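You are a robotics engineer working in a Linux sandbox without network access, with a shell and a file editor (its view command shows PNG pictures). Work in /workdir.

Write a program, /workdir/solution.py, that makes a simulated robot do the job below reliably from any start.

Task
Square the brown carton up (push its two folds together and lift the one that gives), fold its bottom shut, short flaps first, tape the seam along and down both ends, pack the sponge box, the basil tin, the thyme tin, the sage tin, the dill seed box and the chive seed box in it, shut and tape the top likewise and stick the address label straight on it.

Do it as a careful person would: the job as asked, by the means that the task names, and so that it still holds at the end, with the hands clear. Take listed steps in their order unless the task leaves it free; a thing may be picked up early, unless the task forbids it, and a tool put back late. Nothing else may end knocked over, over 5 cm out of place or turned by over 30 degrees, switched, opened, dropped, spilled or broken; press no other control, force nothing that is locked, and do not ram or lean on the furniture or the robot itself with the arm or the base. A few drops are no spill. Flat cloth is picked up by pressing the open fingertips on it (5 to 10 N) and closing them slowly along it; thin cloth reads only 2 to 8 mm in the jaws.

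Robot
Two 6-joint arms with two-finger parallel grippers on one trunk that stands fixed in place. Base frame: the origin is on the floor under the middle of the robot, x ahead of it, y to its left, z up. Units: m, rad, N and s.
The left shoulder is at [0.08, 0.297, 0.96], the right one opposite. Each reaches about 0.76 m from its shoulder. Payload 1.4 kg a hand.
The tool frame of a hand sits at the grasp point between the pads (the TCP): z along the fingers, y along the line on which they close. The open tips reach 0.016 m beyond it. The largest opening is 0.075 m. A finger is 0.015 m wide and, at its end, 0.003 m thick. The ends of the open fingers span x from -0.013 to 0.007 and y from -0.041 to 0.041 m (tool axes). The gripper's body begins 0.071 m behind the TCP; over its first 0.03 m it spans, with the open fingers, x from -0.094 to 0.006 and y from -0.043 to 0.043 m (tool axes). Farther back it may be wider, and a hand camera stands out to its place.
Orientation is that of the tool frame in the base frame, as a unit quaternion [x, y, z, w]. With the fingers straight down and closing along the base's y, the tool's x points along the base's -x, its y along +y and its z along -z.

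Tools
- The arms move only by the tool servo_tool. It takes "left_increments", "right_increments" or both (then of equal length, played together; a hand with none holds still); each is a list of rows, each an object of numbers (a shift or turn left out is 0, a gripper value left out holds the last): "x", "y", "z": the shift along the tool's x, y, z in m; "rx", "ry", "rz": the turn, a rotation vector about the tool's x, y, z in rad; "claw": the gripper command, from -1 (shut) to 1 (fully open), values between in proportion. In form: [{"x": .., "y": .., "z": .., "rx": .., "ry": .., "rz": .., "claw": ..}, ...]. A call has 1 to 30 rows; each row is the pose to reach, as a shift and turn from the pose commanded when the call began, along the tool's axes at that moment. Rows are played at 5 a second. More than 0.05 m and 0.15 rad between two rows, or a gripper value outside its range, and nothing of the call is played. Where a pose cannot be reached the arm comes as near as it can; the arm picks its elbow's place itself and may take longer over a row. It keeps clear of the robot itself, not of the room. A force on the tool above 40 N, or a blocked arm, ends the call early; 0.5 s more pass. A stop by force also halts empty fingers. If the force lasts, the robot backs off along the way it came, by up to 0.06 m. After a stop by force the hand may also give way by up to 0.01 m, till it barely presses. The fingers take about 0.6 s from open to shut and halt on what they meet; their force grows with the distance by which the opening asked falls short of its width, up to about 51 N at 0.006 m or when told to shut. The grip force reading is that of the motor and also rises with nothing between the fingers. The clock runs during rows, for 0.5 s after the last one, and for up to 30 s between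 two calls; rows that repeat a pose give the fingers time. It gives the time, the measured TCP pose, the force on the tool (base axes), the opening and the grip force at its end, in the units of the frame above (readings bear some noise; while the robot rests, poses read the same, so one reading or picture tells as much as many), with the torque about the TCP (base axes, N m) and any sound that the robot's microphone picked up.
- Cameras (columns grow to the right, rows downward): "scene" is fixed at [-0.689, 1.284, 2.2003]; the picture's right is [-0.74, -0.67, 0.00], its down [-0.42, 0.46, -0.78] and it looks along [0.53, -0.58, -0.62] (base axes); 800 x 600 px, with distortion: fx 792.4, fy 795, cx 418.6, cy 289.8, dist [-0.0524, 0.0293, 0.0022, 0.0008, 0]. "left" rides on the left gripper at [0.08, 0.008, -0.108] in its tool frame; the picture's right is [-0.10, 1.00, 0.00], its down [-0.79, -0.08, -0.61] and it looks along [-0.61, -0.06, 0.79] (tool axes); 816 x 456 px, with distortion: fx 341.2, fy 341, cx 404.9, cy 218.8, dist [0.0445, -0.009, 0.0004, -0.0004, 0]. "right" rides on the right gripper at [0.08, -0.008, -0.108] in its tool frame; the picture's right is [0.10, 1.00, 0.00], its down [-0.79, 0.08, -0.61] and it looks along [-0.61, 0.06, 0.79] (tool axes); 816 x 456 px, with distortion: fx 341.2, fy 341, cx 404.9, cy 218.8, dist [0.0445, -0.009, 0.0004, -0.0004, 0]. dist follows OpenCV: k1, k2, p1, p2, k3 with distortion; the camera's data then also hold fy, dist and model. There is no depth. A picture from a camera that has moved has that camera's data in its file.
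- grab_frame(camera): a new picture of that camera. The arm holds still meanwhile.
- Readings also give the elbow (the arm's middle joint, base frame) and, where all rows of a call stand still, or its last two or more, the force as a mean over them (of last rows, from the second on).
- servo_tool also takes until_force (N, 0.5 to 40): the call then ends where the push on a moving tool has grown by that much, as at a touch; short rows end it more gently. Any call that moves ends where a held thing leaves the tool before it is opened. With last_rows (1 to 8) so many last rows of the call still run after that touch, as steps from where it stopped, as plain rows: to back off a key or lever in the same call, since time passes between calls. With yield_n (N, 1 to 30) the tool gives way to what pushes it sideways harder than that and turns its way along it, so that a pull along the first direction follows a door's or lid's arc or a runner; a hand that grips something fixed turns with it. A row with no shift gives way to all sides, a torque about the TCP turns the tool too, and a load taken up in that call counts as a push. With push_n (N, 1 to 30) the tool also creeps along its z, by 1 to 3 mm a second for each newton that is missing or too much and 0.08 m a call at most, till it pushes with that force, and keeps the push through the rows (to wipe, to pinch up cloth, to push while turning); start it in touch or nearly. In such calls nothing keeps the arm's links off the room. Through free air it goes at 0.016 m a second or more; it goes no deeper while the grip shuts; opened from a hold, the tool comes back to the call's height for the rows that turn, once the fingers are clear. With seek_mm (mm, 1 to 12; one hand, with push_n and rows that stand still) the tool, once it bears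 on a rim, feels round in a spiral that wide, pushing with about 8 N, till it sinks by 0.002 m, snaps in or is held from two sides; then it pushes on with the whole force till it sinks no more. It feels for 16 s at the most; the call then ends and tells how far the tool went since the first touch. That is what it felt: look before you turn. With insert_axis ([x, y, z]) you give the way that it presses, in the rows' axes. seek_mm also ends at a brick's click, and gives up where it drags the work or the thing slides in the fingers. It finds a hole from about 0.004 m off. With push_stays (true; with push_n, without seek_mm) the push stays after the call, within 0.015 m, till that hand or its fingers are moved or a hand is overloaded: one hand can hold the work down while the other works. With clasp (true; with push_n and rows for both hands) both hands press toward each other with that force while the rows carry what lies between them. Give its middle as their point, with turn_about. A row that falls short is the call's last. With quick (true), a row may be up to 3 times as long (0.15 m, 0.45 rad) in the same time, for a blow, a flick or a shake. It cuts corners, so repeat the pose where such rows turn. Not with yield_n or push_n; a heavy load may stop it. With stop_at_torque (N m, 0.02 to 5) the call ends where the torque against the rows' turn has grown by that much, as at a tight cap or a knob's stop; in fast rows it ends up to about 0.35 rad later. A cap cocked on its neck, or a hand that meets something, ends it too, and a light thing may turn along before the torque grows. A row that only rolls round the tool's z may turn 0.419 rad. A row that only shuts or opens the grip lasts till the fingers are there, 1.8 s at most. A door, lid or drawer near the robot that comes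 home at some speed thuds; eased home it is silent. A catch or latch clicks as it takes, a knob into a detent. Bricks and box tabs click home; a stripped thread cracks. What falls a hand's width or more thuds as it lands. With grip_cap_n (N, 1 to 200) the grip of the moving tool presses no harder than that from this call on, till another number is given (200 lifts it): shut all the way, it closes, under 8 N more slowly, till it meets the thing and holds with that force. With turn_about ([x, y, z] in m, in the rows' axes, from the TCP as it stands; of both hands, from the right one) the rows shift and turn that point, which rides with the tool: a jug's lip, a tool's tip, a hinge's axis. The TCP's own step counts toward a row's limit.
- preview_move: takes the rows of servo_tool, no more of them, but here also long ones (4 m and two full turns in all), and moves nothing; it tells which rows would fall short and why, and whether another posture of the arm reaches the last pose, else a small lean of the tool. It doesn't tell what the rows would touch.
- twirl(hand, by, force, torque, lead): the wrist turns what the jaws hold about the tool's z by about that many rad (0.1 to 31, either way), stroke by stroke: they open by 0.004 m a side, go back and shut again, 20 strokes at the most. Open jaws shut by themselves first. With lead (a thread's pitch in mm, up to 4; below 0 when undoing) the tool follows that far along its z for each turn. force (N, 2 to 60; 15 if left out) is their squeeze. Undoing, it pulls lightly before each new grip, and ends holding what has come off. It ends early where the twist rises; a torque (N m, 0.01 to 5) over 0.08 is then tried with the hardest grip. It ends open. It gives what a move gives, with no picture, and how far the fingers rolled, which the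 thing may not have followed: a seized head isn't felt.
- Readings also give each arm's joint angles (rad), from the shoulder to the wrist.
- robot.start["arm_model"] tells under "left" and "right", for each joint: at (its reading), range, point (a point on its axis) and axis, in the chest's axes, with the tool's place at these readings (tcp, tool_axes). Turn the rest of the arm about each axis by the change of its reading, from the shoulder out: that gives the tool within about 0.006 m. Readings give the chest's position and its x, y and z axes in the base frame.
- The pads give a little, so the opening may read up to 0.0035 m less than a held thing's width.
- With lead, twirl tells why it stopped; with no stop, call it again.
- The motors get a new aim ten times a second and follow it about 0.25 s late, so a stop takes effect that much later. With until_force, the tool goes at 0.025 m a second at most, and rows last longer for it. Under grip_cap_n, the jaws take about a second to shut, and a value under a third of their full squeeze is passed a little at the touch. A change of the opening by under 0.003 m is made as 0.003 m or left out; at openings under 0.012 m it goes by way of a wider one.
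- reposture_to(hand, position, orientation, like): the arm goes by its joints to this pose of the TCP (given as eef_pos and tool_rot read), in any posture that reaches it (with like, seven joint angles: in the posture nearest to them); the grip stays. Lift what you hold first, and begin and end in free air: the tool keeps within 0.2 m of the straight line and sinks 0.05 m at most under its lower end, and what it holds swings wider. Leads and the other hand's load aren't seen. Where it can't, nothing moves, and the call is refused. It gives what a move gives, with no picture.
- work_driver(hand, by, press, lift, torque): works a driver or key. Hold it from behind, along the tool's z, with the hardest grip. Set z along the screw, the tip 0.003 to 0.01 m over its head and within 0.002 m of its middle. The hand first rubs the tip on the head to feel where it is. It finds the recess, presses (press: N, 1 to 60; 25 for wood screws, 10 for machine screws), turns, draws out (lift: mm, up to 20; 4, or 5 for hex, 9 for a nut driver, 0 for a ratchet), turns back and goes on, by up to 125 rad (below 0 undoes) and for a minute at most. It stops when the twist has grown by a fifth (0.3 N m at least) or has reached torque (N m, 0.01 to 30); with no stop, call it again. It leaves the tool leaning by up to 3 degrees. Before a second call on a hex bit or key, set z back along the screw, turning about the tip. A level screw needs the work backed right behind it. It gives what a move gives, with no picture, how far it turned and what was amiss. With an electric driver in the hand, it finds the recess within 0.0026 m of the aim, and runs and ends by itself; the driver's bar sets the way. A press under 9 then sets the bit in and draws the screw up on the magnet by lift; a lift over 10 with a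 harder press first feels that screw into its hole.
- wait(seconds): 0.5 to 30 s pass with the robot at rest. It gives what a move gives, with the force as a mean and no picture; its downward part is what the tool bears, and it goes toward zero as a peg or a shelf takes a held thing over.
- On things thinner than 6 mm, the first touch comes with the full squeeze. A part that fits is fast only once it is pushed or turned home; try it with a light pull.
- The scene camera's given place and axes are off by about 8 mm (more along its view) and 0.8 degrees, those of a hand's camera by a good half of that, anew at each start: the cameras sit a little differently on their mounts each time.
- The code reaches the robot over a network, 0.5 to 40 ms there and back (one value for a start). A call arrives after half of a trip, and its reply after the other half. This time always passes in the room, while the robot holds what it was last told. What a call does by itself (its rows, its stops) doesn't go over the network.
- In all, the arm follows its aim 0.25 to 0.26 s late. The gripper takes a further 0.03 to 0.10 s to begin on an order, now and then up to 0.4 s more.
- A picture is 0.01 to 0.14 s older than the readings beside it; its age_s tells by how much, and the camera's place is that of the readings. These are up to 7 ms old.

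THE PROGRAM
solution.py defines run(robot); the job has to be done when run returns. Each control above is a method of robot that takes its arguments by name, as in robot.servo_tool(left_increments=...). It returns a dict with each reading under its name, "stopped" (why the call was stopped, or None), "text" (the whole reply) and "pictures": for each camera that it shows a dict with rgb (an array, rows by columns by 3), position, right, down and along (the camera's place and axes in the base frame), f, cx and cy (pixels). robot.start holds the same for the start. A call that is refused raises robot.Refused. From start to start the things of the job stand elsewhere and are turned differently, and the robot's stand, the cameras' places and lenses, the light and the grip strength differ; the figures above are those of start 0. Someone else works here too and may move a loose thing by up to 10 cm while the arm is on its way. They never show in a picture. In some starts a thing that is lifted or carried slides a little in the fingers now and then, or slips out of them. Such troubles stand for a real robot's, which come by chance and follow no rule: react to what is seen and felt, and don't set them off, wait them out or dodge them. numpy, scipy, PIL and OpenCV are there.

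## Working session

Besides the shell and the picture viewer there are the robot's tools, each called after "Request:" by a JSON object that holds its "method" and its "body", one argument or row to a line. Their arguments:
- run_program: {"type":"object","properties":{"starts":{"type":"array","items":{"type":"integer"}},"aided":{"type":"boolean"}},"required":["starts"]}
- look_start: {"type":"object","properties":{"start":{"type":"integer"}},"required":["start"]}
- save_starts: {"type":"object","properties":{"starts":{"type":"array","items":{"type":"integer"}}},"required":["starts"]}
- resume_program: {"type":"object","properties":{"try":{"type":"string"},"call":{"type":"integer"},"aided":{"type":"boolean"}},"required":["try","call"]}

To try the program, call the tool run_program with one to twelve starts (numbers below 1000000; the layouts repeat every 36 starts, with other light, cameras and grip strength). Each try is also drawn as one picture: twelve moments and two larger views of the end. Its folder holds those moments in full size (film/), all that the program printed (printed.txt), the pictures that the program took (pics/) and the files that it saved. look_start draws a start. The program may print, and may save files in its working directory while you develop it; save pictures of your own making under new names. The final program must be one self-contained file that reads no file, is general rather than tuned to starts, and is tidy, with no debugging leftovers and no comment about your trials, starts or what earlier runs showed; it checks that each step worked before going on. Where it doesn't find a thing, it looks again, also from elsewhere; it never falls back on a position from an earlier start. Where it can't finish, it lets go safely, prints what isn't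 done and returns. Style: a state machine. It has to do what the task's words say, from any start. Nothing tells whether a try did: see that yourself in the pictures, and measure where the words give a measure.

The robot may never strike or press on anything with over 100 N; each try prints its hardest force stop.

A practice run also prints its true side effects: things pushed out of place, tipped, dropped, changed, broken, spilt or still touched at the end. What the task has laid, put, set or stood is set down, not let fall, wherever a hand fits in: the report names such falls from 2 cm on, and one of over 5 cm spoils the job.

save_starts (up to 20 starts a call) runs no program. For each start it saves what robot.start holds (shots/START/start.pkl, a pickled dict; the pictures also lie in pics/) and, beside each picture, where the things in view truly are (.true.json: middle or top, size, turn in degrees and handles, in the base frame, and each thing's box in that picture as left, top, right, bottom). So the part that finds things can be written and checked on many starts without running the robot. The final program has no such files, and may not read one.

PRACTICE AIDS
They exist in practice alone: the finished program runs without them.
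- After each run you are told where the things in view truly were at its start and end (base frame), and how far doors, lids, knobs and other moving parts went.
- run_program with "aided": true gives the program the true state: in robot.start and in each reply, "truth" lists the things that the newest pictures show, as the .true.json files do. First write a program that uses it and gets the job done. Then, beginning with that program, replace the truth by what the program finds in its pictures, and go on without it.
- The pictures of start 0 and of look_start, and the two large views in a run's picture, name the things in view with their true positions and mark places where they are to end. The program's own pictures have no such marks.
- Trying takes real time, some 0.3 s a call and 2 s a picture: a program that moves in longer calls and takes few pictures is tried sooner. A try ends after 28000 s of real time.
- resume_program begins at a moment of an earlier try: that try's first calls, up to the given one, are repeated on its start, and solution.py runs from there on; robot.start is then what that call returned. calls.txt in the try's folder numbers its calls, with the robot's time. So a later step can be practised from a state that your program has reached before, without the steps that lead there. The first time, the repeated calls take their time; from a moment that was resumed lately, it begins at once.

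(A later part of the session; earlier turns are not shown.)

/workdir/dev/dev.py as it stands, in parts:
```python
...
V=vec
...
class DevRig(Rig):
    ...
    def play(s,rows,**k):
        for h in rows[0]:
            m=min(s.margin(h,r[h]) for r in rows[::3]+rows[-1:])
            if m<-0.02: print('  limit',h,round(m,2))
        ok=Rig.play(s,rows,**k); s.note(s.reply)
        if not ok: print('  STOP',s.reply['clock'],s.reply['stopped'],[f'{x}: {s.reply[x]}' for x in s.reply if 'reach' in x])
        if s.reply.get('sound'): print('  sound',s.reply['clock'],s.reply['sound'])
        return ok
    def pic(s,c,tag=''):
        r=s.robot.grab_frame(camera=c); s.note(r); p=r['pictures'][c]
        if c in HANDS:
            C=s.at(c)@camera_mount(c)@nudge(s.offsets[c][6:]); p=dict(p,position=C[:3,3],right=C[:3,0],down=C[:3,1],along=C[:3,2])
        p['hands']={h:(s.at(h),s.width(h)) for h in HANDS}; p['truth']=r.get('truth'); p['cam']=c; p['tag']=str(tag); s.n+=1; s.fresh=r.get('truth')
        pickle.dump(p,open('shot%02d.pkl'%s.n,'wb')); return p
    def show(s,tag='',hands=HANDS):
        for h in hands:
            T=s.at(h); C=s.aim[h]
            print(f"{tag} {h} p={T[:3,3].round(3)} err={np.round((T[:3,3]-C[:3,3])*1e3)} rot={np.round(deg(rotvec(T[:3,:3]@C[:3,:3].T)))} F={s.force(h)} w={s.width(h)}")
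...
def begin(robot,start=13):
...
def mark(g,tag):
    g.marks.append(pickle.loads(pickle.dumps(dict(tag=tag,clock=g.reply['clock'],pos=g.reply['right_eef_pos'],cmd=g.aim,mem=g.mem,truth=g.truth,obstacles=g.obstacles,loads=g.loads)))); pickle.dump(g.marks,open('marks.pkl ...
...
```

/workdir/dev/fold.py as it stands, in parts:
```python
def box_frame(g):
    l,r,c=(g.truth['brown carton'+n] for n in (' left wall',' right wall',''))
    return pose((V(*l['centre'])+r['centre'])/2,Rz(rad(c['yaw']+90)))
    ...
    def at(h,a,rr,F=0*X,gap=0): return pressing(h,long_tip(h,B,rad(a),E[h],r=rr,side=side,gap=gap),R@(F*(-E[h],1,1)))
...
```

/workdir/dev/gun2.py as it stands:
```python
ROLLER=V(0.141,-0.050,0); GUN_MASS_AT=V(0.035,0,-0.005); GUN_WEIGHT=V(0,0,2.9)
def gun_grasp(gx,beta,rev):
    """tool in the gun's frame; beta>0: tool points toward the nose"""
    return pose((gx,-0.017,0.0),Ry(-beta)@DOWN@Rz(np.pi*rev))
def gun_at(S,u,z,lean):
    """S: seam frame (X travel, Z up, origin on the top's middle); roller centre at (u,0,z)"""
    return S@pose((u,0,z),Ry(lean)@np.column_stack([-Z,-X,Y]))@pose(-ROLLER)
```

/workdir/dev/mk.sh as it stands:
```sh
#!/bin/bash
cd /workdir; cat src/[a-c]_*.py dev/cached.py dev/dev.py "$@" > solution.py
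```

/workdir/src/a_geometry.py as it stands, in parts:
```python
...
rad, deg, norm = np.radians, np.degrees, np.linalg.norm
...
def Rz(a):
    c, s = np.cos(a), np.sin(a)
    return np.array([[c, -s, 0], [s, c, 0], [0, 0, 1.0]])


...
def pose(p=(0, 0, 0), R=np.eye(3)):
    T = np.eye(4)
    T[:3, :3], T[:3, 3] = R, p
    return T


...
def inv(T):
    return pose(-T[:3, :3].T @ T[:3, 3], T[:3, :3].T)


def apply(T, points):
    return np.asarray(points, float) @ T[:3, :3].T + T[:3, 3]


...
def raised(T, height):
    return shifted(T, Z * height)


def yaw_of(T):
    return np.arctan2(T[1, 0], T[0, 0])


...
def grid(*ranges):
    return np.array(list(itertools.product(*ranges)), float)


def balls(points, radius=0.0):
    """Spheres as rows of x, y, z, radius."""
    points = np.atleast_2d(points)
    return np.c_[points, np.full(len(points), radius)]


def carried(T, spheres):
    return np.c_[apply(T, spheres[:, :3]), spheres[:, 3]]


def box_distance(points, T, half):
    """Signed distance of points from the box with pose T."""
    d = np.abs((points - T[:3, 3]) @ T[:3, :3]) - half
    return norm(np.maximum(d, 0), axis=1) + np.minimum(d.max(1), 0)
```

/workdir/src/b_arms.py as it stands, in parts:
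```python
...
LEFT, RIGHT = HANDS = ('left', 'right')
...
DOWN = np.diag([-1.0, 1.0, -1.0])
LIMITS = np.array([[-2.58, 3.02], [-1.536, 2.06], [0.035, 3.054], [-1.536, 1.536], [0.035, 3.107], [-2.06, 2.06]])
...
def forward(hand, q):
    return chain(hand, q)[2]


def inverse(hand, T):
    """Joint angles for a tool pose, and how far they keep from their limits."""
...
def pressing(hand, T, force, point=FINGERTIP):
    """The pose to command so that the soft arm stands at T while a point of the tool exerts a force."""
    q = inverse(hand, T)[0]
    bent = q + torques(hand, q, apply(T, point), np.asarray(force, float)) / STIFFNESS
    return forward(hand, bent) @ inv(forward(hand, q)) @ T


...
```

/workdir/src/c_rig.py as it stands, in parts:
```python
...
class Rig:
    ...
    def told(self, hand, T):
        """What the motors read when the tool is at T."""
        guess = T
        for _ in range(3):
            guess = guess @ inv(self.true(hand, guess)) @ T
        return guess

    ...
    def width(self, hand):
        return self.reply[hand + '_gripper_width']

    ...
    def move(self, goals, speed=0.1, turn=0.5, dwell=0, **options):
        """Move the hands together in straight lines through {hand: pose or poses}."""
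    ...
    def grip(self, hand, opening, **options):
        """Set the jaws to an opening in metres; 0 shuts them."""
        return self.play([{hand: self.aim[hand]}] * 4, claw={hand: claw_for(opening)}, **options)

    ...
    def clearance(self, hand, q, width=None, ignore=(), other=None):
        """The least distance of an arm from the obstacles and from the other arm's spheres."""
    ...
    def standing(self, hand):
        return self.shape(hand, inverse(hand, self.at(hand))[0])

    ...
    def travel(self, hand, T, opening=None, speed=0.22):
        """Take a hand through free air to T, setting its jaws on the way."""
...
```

```bash
cd /workdir; cat >> dev/gun2.py <<'EOF'
GUN_SHAPE=np.r_[balls(grid(np.linspace(-0.137,-0.02,6),[-0.017],[0]),0.017),
                balls([(0.04+0.03*np.cos(a),0.012+0.03*np.sin(a),0) for a in np.arange(0,6.2,0.785)],0.027),
                balls(grid((0.10,0.125),[-0.04],[0]),0.027)]
NAT=gun_grasp(-0.068,0.55,0); REV=gun_grasp(-0.045,0,1)
def carry(G,H,F=0*Z): 
    T=G@H; return pressing(RIGHT,T,GUN_WEIGHT,apply(inv(H),GUN_MASS_AT))@inv(T)@pressing(RIGHT,T,F,apply(inv(H),ROLLER))
def parking(g,home,front=0.23):
    best=[]; boxes=[b for n,b in g.obstacles.items() if n not in ('table','gun','handle','tape board')]
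    for x,y,yaw in grid(np.arange(0.26,0.6,0.02),np.arange(-0.5,-0.1,0.02),rad(np.arange(-120,121,10))):
        G=pose((x,y,home[2,3]),Rz(yaw))
        if apply(G,(0.04,0.012,0))[0]<front+0.05 or min(inverse(RIGHT,G@H)[1] for H in (REV,NAT))<0.15: continue
        s=carried(G,GUN_SHAPE); best.append((min((box_distance(s[:,:3],*b)-s[:,3]).min() for b in boxes),x,y,yaw,G))
    best.sort(key=lambda b:-b[0]); out=[]
    for c,x,y,yaw,G in best[:60]:
        hc=min(g.clearance(RIGHT,inverse(RIGHT,G@H)[0],0.045,ignore=('table','gun','handle','tape board')) for H in (REV,NAT))
        out.append((min(c,hc,0.03)-0.02*norm(G[:3,3]-home[:3,3]),c,hc,x,y,deg(yaw),G))
    out.sort(key=lambda b:-b[0]); print([np.round(o[:6],3) for o in out[:3]]); return out[0][-1]
def gun_truth(g):
    t=[x for x in g.reply.get('truth') or [] if x['name']=='green tape gun']
    if not t: g.pic('scene'); t=[x for x in g.fresh if x['name']=='green tape gun']
    return t[0] if t else None
def inhand(g,H,tag):
    t=gun_truth(g)
    if not t: print(tag,'not seen'); return
    G=g.at(RIGHT)@inv(H); print(tag,'centre',(apply(inv(G),t['centre'])*1e3).round(1),'handle',(apply(inv(G),t['handles'][0])*1e3).round(1),'tilt',t['tilt'],round(deg(np.arccos(G[2,2])),1),g.width(RIGHT))
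def gun_obstacles(g,G):
    g.obstacles['gun']=(G@pose((0.065,0,0)),V(0.09,0.063,0.029)); g.obstacles['handle']=(G@pose((-0.087,-0.017,0)),V(0.065,0.013,0.018))
def take(g,G,H):
    T=G@H; g.travel(RIGHT,raised(T,0.07),0.05); g.move({RIGHT:T},speed=0.05,dwell=1); g.grip(RIGHT,0); inhand(g,H,'grip')
    g.obstacles.pop('gun',None); g.obstacles.pop('handle',None); g.loads[RIGHT]=carried(inv(H),GUN_SHAPE)
def put(g,G,H):
    g.move({RIGHT:carry(raised(G,0.002),H)},speed=0.05); g.move({RIGHT:G@H},speed=0.03,dwell=1); g.grip(RIGHT,0.05); g.move({RIGHT:raised(G@H,0.07)}); g.loads[RIGHT]=np.zeros((0,4)); gun_obstacles(g,G)
EOF
cat > dev/e14.py <<'EOF'
def run(robot):
    g=begin(robot); B=box_frame(g); home=pose((0.407,-0.313,0.778)); g.obstacles['carton']=(raised(B,-0.01),V(0.08,0.115,0.116))
    P=parking(g,home)
    take(g,home,NAT); g.move({RIGHT:carry(raised(home,0.09),NAT)},speed=0.08); inhand(g,NAT,'up')
    g.travel(RIGHT,carry(raised(P,0.06),NAT)); inhand(g,NAT,'over'); put(g,P,NAT); t=gun_truth(g); print(P[:3,3],deg(yaw_of(P)),t)
    g.pic('scene'); mark(g,'parked')
    take(g,P,REV); g.move({RIGHT:carry(raised(P,0.06),REV)},speed=0.08); inhand(g,REV,'up')
    S=pose((*B[:2,3],0.923),Rz(yaw_of(B)+np.pi/2))
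    g.travel(RIGHT,carry(gun_at(S,-0.16,-0.02,0),REV),speed=0.15); inhand(g,REV,'ready'); g.show('',[RIGHT]); g.pic('scene'); g.pic(RIGHT); g.pic(LEFT); mark(g,'ready')
EOF
dev/mk.sh dev/flip1.py dev/fold.py dev/gun2.py dev/e14.py; python dev/fake.py 048_start13 long 2>&1 | cut -c1-260 | tail -12
```

```text
[array([  0.026,   0.05 ,   0.034,   0.58 ,  -0.36 , -70.   ]), array([ 0.022,  0.053,  0.025,  0.28 , -0.3  , 60.   ]), array([ 0.022,  0.033,  0.024,  0.28 , -0.28 , 60.   ])]
grip centre [-1.  0.  0.] handle [-94. -17.   0.] tilt 0 0.0 0.0
up centre [-19.3  -0.1 -99.7] handle [-112.2  -16.9  -94.4] tilt 0 3.3 0.0
over centre [-112.8 -152.3  -61.2] handle [-127.8 -245.6  -59.1] tilt 0 2.6 0.0
[ 0.58  -0.36   0.778] -70.0 {'name': 'green tape gun', 'centre': [0.406, -0.313, 0.778], 'size': [0.307, 0.125, 0.058], 'yaw': 0.0, 'tilt': 0, 'foot_top_z': [0.749, 0.807], 'handles': [[0.313, -0.33, 0.778]]}
MARK parked 169.10000000000002
grip centre [-103.7 -147.4    0. ] handle [-119.5 -240.6    0. ] tilt 0 0.0 0.0
up centre [-112.3 -151.1  -60.5] handle [-128.  -244.3  -58.9] tilt 0 2.2 0.0
ready centre [277.2  86.8 121.6] handle [270.3  84.1 215.9] tilt 0 94.1 0.0
 right p=[ 0.48  -0.191  1.108] err=[-0.  0. -0.] rot=[ 0. -0. -0.] F=[0 0 0] w=0.0
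MARK ready 187.70000000000002
clock 187.70000000000002 cpu 1.7858190536499023
```

Request:
{"method": "resume_program", "body": {
  "try": "048_start13",
  "call": 63,
  "aided": true
}}

```text
start 13: the program ran to its end; ended at 191 s after 19 calls; force stops 0; side effects: pa gun is still touched; picture: runs/049_start13/film.png
truly, at the start (base frame, m): brown carton middle [0.397, 0.074, 0.742], turned -80.0 degrees; sponge box middle [0.458, 0.271, 0.77], turned 175.0 degrees; brown carton inside top [0.353, 0.067, 0.818], turned -80.0 degrees; basil tin middle [0.385, 0.453, 0.765], turned 164.0 degrees; thyme tin middle [0.373, 0.366, 0.765], turned 172.0 degrees; sage tin middle [0.361, 0.279, 0.765], turned -180.0 degrees; dill seed box middle [0.482, 0.442, 0.761], turned 169.0 degrees; chive seed box middle [0.471, 0.36, 0.761], turned 172.0 degrees; address label middle [0.402, -0.449, 0.824], turned -90.0 degrees; brown carton front bottom flap middle [0.309, 0.059, 0.742], turned to 0.0 degrees (shut 90.0, open 0.0); brown carton left bottom flap middle [0.307, 0.094, 0.748], turned to 0.0 degrees (shut 90.0, open 0.0); brown carton back bottom flap middle [0.334, -0.089, 0.751], turned to 0.0 degrees (shut 90.0, open 0.0); goods board middle [0.423, 0.359, 0.744], turned 172.0 degrees; brown carton left wall middle [0.391, 0.109, 0.748], turned to 2.0 degrees (shut 90.0, open 0.0); brown carton back wall middle [0.422, -0.074, 0.751], turned to 178.0 degrees (shut 90.0, open 0.0); brown carton left top flap middle [0.474, 0.123, 0.748], turned to 0.0 degrees (shut 90.0, open 0.0)
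truly, at the end (base frame, m): brown carton middle [0.366, -0.017, 0.866], turned -78.0 degrees; sponge box middle [0.458, 0.272, 0.77], turned 175.0 degrees; brown carton inside top [0.441, -0.001, 0.911], turned -78.0 degrees; basil tin middle [0.385, 0.453, 0.765], turned 164.0 degrees; sage tin middle [0.362, 0.279, 0.765], turned -180.0 degrees; dill seed box middle [0.482, 0.442, 0.761], turned 170.0 degrees; address label middle [0.402, -0.449, 0.824], turned -90.0 degrees; green tape gun middle [0.496, -0.209, 1.056], turned -177.0 degrees; brown carton back bottom flap middle [0.488, 0.003, 0.94], turned to 52.8 degrees (shut 90.0, open 0.0); brown carton front bottom flap middle [0.396, -0.011, 0.94], turned to 52.3 degrees (shut 90.0, open 0.0); brown carton left bottom flap middle [0.424, 0.068, 0.914], turned to 89.1 degrees (shut 90.0, open 0.0); brown carton right bottom flap middle [0.459, -0.076, 0.913], turned to 91.0 degrees (shut 90.0, open 0.0); brown carton back wall middle [0.518, 0.009, 0.866], turned to 92.6 degrees (shut 90.0, open 0.0); brown carton right wall middle [0.466, -0.113, 0.866], turned to 87.4 degrees (shut 90.0, open 0.0); brown carton back top flap middle [0.517, 0.009, 0.778], turned to 0.3 degrees (shut 90.0, open 0.0); brown carton front top flap middle [0.368, -0.017, 0.778], turned to 2.1 degrees (shut 90.0, open 0.0)
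truly, parts that move: brown carton front bottom flap turns from 90 (shut) to 0 (open) degrees: 0 at the start, -1.5 to 90.3 on the way, 52.3 at the end; brown carton left bottom flap turns from 90 (shut) to 0 (open) degrees: 0 at the start, 0 to 90.2 on the way, 89.1 at the end; brown carton back bottom flap turns from 90 (shut) to 0 (open) degrees: 0 at the start, -1.5 to 90.3 on the way, 52.8 at the end; brown carton left wall turns from 90 (shut) to 0 (open) degrees: 2 at the start, 2 to 2 on the way, 2 at the end; brown carton back wall turns from 90 (shut) to 0 (open) degrees: 178 at the start, 91.1 to 178 on the way, 92.6 at the end; brown carton left top flap turns from 90 (shut) to 0 (open) degrees: 0 at the start, 0 to 0 on the way, 0 at the end; brown carton right wall turns from 90 (shut) to 0 (open) degrees: 87.4 at the start, 87.4 to 88.9 on the way, 87.4 at the end; brown carton right top flap turns from 90 (shut) to 0 (open) degrees: -0 at the start, -0 to -0 on the way, -0 at the end
 resumed 048 long
[array([  0.026,   0.05 ,   0.034,   0.58 ,  -0.36 , -70.   ]), array([ 0.022,  0.053,  0.025,  0.28 , -0.3  , 60.   ]), array([ 0.022,  0.033,  0.024,  0.28 , -0.28 , 60.   ])]
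grip centre [ 1.1 -1.3  0.3] handle [-91.9 -20.2  -0.3] tilt 0 0.4 0.0219
up centre [-1.  -2.1 -0.8] handle [-94.1 -20.9  -0.7] tilt 0 0.1 0.0219
over centre [-14.9  18.5   1.5] handle [-107.7   -1.3    2.4] tilt 1 0.1 0.0219
[ 0.58  -0.36   0.778] -70.0 {'name': 'green tape gun', 'centre': [0.595, -0.335, 0.775], 'size': [0.307, 0.125, 0.058], 'yaw': -70.0, 'tilt': 8, 'foot_top_z': [0.731, 0.82], 'handles': [[0.547, -0.253, 0.782]]}
MARK parked 171.7
grip centre [-17.5  19.7  -0.7] handle [-110.7    0.3   -1.5] tilt 1 0.1 0.0219
up centre [-19.   18.6  -3.5] handle [-111.6   -1.8   -3.7] tilt 0 0.5 0.0219
ready centre [-17.4   3.  -15.1] handle [-111.4  -13.9  -14.7] tilt 89 88.8 0.0219
 right p=[ 0.479 -0.192  1.084] err=[ -2.  -1. -24.] rot=[-1.  5. -0.] F=[ 5.8  0.1 -2. ] w=0.0219
MARK ready 191.2
```

```bash
cd /workdir; tail -1 runs/049_start13/calls.txt; cat dev/cal.py; cat dev/cached.py | cut -c1-600
cat > dev/e15.py <<'EOF'
def run(robot):
    g=begin(robot); rng=np.random.default_rng(1); out=[]
    g.travel(LEFT,pose((0.25,0.45,0.98),DOWN)); g.pic('scene'); other=g.standing(LEFT)
    qs=[]
    while len(qs)<45:
        q=rng.uniform(LIMITS[:,0]+0.15,LIMITS[:,1]-0.15); T=forward(RIGHT,q); p=T[:3,3]
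        if 0.25<p[0]<0.62 and -0.5<p[1]<0.2 and 0.8<p[2]<1.2 and q[2]>0.6 and T[2,2]<0.2 and g.clearance(RIGHT,q,other=other)>0.05: qs.append(q)
    cur=inverse(RIGHT,g.aim[RIGHT])[0]
    while qs:
        cur=qs.pop(int(np.argmin([norm(q-cur) for q in qs])))
        try: g.travel(RIGHT,forward(RIGHT,cur),speed=0.2)
        except Trouble as e: print(e); continue
        g.play([{RIGHT:g.aim[RIGHT]}]*3); t=gun_truth(g)
        if t: out.append(({k:v for k,v in g.reply.items() if k.startswith('right')},t,g.told(RIGHT,g.aim[RIGHT])))
    pickle.dump(out,open('probe.pkl','wb')); print(len(out))
EOF
dev/mk.sh dev/flip1.py dev/fold.py dev/gun2.py dev/e15.py; python dev/fake.py 049_start13 ready 2>&1 | cut -c1-260 | tail -5
```

```text
82 191.3 s grab_frame
# ---------------------------------------------------------------- calibration
def gravity_torques(h,q):
    (sh,el,fa,w),B,T=chain(h,q); s=SIDE[h]
    across=B[:,1]; palm=w+T[:3,:3]@V(0.005,0,0.07)
    loads=[((sh+el)/2,1.4,1),((el+fa)/2,1.0,2),((fa+w)/2,0.45,3),(w,0.4,4),(palm,0.75,5)]
    axes=[(sh,V(0,0,0)),(sh,across),(el,across),(fa,across),(w,s*B[:,0]),(w,s*T[:3,2])]
    return np.array([sum(np.cross(c-o,V(0,0,-9.81*m))@a for c,m,k in loads if k>=j) for j,(o,a) in enumerate(axes)])
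GIVE=rad(V(0,0.03,0.03,0.3,0.3,0)); PLAY=rad(V(0,0.05,0.1,0.15,0.15,0.15))
def droop(h,q):
    t=gravity_torques(h,q); return GIVE*t+PLAY*np.tanh(t/0.05)
def normalised(pic,uv):
    K=np.array([[pic['f'],0,pic['cx']],[0,pic['fy'],pic['cy']],[0,0,1]])
    return cv2.undistortPoints(np.array(uv,float).reshape(-1,1,2),K,np.array(pic['dist'])).reshape(-1,2)
def find_tracks(shots):
    sift=cv2.SIFT_create(nfeatures=2500,contrastThreshold=0.012)
    grey=[cv2.cvtColor(s['pic']['rgb'],cv2.COLOR_RGB2GRAY) for s in shots]
    free={}
    for h in HANDS:
        a=np.array([g for g,s in zip(grey,shots) if s['hand']==h])
        m=(np.percentile(a,80,axis=0)<0.55*np.median(a)+15).astype('uint8'); m[420:]=1
        free[h]=cv2.resize(1-cv2.dilate(m,np.ones((11,11))),None,fx=2,fy=2,interpolation=cv2.INTER_NEAREST)
    spots,marks=[],[]
    for g,s in zip(grey,shots):
        g=cv2.resize(np.clip(g*(120/np.median(g)),0,255).astype('uint8'),None,fx=2,fy=2,interpolation=cv2.INTER_CUBIC)
        k,d=sift.detectAndCompute(g,free[s['hand']])
        spots.append(normalised(s['pic'],np.array([x.pt for x in k])/2-0.375)); marks.append(np.sqrt(d/d.sum(1,keepdims=True)))
    root={}
    def find(a):
        while root.setdefault(a,a)!=a: a=root[a]
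        return a
    for i in range(len(shots)):
        for j in range(i):
            S=marks[i]@marks[j].T; best=S.argmax(1); rows=np.arange(len(S)); top=S[rows,best]
            mutual=S.argmax(0)[best]==rows; S[rows,best]=0
            good=np.flatnonzero(mutual&(1-top<0.6*(1-S.max(1))))
            if len(good)<15: continue
            _,ok=cv2.findEssentialMat(spots[i][good],spots[j][best[good]],np.eye(3),cv2.RANSAC,0.999,0.8/341)
            if ok is None or ok.sum()<12: continue
            for a in good[ok.ravel()>0]: root[find((i,a))]=find((j,best[a]))
    groups={}
    for a in list(root): groups.setdefault(find(a),[]).append(a)
    return [[(i,*spots[i][k]) for i,k in g] for g in groups.values() if len({i for i,_ in g})==len(g)>=3]
PRIOR=np.r_[rad([1.2,0.4,0.5,2.5,1.5,1.5]),[0.003,0.003,0.004],rad([0.6,0.6,0.6])]
JITTER=np.r_[[0.0005]*3,rad([0.08]*3)]
def small(x): return pose(x[:3],rv(x[3:]))
def camera_pose(h,q,x): return fk(h,q+x[:6]+droop(h,q))@mount(h)@small(x[6:])
def adjust(shots,tracks,verbose=False):
    n=len(shots); arm=[HANDS.index(s['hand']) for s in shots]
    x=np.zeros((2,12)); jit=np.zeros((n,6))
    def cameras(): return np.array([camera_pose(s['hand'],s['q'],x[a])@small(j) for s,a,j in zip(shots,arm,jit)])
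    C=cameras(); X=[]; obs=[]
    for t in tracks:
        t=np.array(t); i=t[:,0].astype(int)
        d=np.einsum('nij,nj->ni',C[i,:3,:3],np.c_[t[:,1:],np.ones(len(t))]); d/=np.linalg.norm(d,axis=1)[:,None]
        Q=np.eye(3)-d[:,:,None]*d[:,None,:]
        if np.linalg.eigvalsh(Q.sum(0))[0]<0.02: continue
        p=np.linalg.solve(Q.sum(0),np.einsum('nij,nj->i',Q,C[i,:3,3]))
        if 0.2<p[0]<1.2 and 0.6<p[2]<1.3 and (((p-C[i,:3,3])*d).sum(1)>0.1).all():
            obs+=[(k,len(X),u,v) for k,u,v in t]; X.append(p)
    obs=np.array(obs); X=np.array(X); I,J,U=obs[:,0].astype(int),obs[:,1].astype(int),obs[:,2:]
    sigma=np.r_[PRIOR,PRIOR,np.tile(JITTER,n)]; px=0.5/341
    for it in range(25):
        C=cameras(); c=np.einsum('nji,nj->ni',C[I,:3,:3],X[J]-C[I,:3,3]); c[:,2]=np.maximum(c[:,2],0.05)
        r=(c[:,:2]/c[:,2:]-U)/px; size=np.linalg.norm(r,axis=1); w=1/(1+(size/max(1.2,60*0.7**it))**2)
        D=np.zeros((len(c),2,3)); D[:,0,0]=D[:,1,1]=1/c[:,2]; D[:,:,2]=-c[:,:2]/c[:,2:]**2; D/=px
        Jc=np.concatenate([-D,np.cross(D,c[:,None,:])],axis=2); Jp=D@C[I,:3,:3].transpose(0,2,1)
        Hp=np.zeros((len(X),3,3))+np.eye(3)*10; gp=np.zeros((len(X),3)); Hc=np.zeros((n,6,6)); gc=np.zeros((n,6)); E=np.zeros((len(X),n,6,3))
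        Wc=(Jc*w[:,None,None]).transpose(0,2,1); Wp=(Jp*w[:,None,None]).transpose(0,2,1)
        np.add.at(Hp,J,Wp@Jp); np.add.at(gp,J,(Wp@r[:,:,None])[...,0]); np.add.at(Hc,I,Wc@Jc); np.add.at(gc,I,(Wc@r[:,:,None])[...,0]); E[J,I]=Wc@Jp
        E=E.reshape(len(X),n*6,3); Hi=np.linalg.inv(Hp); EH=E@Hi
        H=block_diag(*Hc)-np.tensordot(EH,E,([0,2],[0,2])); g=gc.ravel()-np.einsum('pij,pj->i',EH,gp)
        M=np.c_[np.zeros((n*6,24)),np.eye(n*6)]
        for k,(s,a) in enumerate(zip(shots,arm)):
            back=inv(camera_pose(s['hand'],s['q'],x[a]))
            for m in range(12):
                d=back@camera_pose(s['hand'],s['q'],x[a]+np.eye(12)[m]*1e-5); M[k*6:k*6+6,a*12+m]=np.r_[d[:3,3],logr(d[:3,:3])]/1e-5
        A=M.T@H@M+np.diag(sigma**-2.); step=-np.linalg.solve(A,M.T@g+np.r_[x.ravel(),jit.ravel()]/sigma**2)
        x+=step[:24].reshape(2,12); jit+=step[24:].reshape(n,6)
        X-=np.einsum('pij,pj->pi',Hi,gp+np.einsum('pji,j->pi',E,M@step))
    return x,dict(X=X,C=cameras(),jit=jit,cov=np.linalg.inv(A)[:24,:24],px=np.median(size)*0.5,count=np.bincount(I,w>0.5,n))
CAL={
13:([[0.03358, -0.00099, -0.00651, -0.00427, 0.00973, -0.05676, -0.0037, -0.00029, 0.00636, -0.00335, -0.0116, 0.0096], [-0.02505, 0.00456, -0.00723, 0.06889, -0.00892, -0.00881, 0.0029, 0.00342, 0.00554, 0.00747, 0.00491, -0.00377]],(-0.001, 0.009, 0.0015)),
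12:([[-0.00391, 0.00301, -0.00547, 0.02929, -0.0117, -0.0195, 0.00347, -0.00114, -0.00691, 0.00464, 0.00848, 0.00356], [-0.00255, -0.00042, 0.00076, 0.01929, -0.01985, -0.03841, 0.00081, -0.00161, -0.00262, -0.00658, 0.00511, -0.00524]],(0.007, 0.001, 0.002)),
}
 resumed 049 ready
45
clock 381.90000000000066 cpu 3.614548921585083
```

Request:
{"method": "resume_program", "body": {
  "try": "049_start13",
  "call": 82,
  "aided": true
}}

```text
start 13: the program ran to its end; ended at 384 s after 92 calls; force stops 0; side effects: pa gun is still touched; picture: runs/050_start13/film.png
truly, at the start (base frame, m): brown carton middle [0.397, 0.074, 0.742], turned -80.0 degrees; sponge box middle [0.458, 0.271, 0.77], turned 175.0 degrees; brown carton inside top [0.353, 0.067, 0.818], turned -80.0 degrees; basil tin middle [0.385, 0.453, 0.765], turned 164.0 degrees; thyme tin middle [0.373, 0.366, 0.765], turned 172.0 degrees; sage tin middle [0.361, 0.279, 0.765], turned -180.0 degrees; dill seed box middle [0.482, 0.442, 0.761], turned 169.0 degrees; chive seed box middle [0.471, 0.36, 0.761], turned 172.0 degrees; address label middle [0.402, -0.449, 0.824], turned -90.0 degrees; brown carton front bottom flap middle [0.309, 0.059, 0.742], turned to 0.0 degrees (shut 90.0, open 0.0); brown carton left bottom flap middle [0.307, 0.094, 0.748], turned to 0.0 degrees (shut 90.0, open 0.0); brown carton back bottom flap middle [0.334, -0.089, 0.751], turned to 0.0 degrees (shut 90.0, open 0.0); goods board middle [0.423, 0.359, 0.744], turned 172.0 degrees; brown carton left wall middle [0.391, 0.109, 0.748], turned to 2.0 degrees (shut 90.0, open 0.0); brown carton back wall middle [0.422, -0.074, 0.751], turned to 178.0 degrees (shut 90.0, open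 0.0); brown carton left top flap middle [0.474, 0.123, 0.748], turned to 0.0 degrees (shut 90.0, open 0.0)
truly, at the end (base frame, m): brown carton middle [0.366, -0.017, 0.866], turned -78.0 degrees; sponge box middle [0.458, 0.272, 0.77], turned 175.0 degrees; brown carton inside top [0.441, -0.001, 0.911], turned -78.0 degrees; basil tin middle [0.385, 0.453, 0.765], turned 164.0 degrees; thyme tin middle [0.373, 0.366, 0.765], turned 172.0 degrees; sage tin middle [0.362, 0.279, 0.765], turned -180.0 degrees; dill seed box middle [0.482, 0.442, 0.761], turned 170.0 degrees; chive seed box middle [0.471, 0.361, 0.761], turned 172.0 degrees; address label middle [0.402, -0.449, 0.824], turned -90.0 degrees; green tape gun middle [0.619, -0.221, 1.063], turned 168.0 degrees; brown carton right bottom flap middle [0.459, -0.076, 0.913], turned to 91.0 degrees (shut 90.0, open 0.0); brown carton right wall middle [0.466, -0.113, 0.866], turned to 87.4 degrees (shut 90.0, open 0.0); brown carton back bottom flap middle [0.488, 0.003, 0.94], turned to 52.8 degrees (shut 90.0, open 0.0); goods board middle [0.423, 0.359, 0.744], turned 172.0 degrees; brown carton back wall middle [0.518, 0.009, 0.866], turned to 92.6 degrees (shut 90.0, open 0.0); brown carton front bottom flap middle [0.396, -0.011, 0.94], turned to 52.3 degrees (shut 90.0, open 0.0)
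truly, parts that move: brown carton front bottom flap turns from 90 (shut) to 0 (open) degrees: 0 at the start, 0 to 52.3 on the way, 52.3 at the end; brown carton left bottom flap turns from 90 (shut) to 0 (open) degrees: 0 at the start, 0 to 89.1 on the way, 89.1 at the end; brown carton back bottom flap turns from 90 (shut) to 0 (open) degrees: 0 at the start, 0 to 52.8 on the way, 52.8 at the end; brown carton left wall turns from 90 (shut) to 0 (open) degrees: 2 at the start, 2 to 2 on the way, 2 at the end; brown carton back wall turns from 90 (shut) to 0 (open) degrees: 178 at the start, 92.6 to 178 on the way, 92.6 at the end; brown carton left top flap turns from 90 (shut) to 0 (open) degrees: 0 at the start, 0 to 0 on the way, 0 at the end; brown carton right bottom flap turns from 90 (shut) to 0 (open) degrees: 91 at the start, 91 to 91 on the way, 91 at the end; brown carton right wall turns from 90 (shut) to 0 (open) degrees: 87.4 at the start, 87.4 to 87.4 on the way, 87.4 at the end
 resumed 049 ready
45
```

```bash
cd /workdir && ls dev src runs | head -150 && wc -l src/*.py dev/*.py
```

```text
dev:
ba.py
ba2.py
ba3.py
base0.py
cached.py
cal.py
cal12.pkl
cal13.pkl
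dev.py
e1.py
e10.py
e11.py
e12.py
e13.py
e14.py
e15.py
e2.py
e3.py
e4.py
e5.py
e6.py
e7.py
e8.py
e9.py
fake.py
flip.py
flip1.py
fm.py
fold.py
gun.py
gun2.py
lib.py
mk.sh
mont.py
rr.sh
sm.py
sq.py
tools.py
vis.py

runs:
002_start3
003_start13
004_start12
004_start13
005_start13
006_start13
007_start13
008_start13
009_start13
010_start13
011_start13
012_start13
013_start13
014_start13
015_start13
016_start13
017_start13
018_start13
019_start13
020_start13
021_start13
022_start13
023_start13
024_start13
025_start13
026_start13
027_start12
027_start13
028_start13
029_start13
030_start13
031_start13
032_start13
033_start13
034_start13
035_start13
036_start13
037_start13
038_start13
039_start13
040_start13
041_start13
042_start13
043_start13
044_start13
045_start13
046_start13
047_start13
048_start13
049_start13
050_start13

src:
a_geometry.py
b_arms.py
c_rig.py
  122 src/a_geometry.py
  125 src/b_arms.py
  174 src/c_rig.py
   47 dev/ba.py
   34 dev/ba2.py
   32 dev/ba3.py
   35 dev/base0.py
    4 dev/cached.py
   80 dev/cal.py
   67 dev/dev.py
   19 dev/e1.py
   15 dev/e10.py
   11 dev/e11.py
   21 dev/e12.py
    9 dev/e13.py
    9 dev/e14.py
   15 dev/e15.py
   20 dev/e2.py
   11 dev/e3.py
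   20 dev/e4.py
   13 dev/e5.py
   19 dev/e6.py
   19 dev/e7.py
   14 dev/e8.py
    9 dev/e9.py
   32 dev/fake.py
   47 dev/flip.py
   26 dev/flip1.py
    9 dev/fm.py
   30 dev/fold.py
   35 dev/gun.py
   39 dev/gun2.py
  147 dev/lib.py
   16 dev/mont.py
   21 dev/sm.py
   20 dev/sq.py
   24 dev/tools.py
   38 dev/vis.py
 1428 total
```

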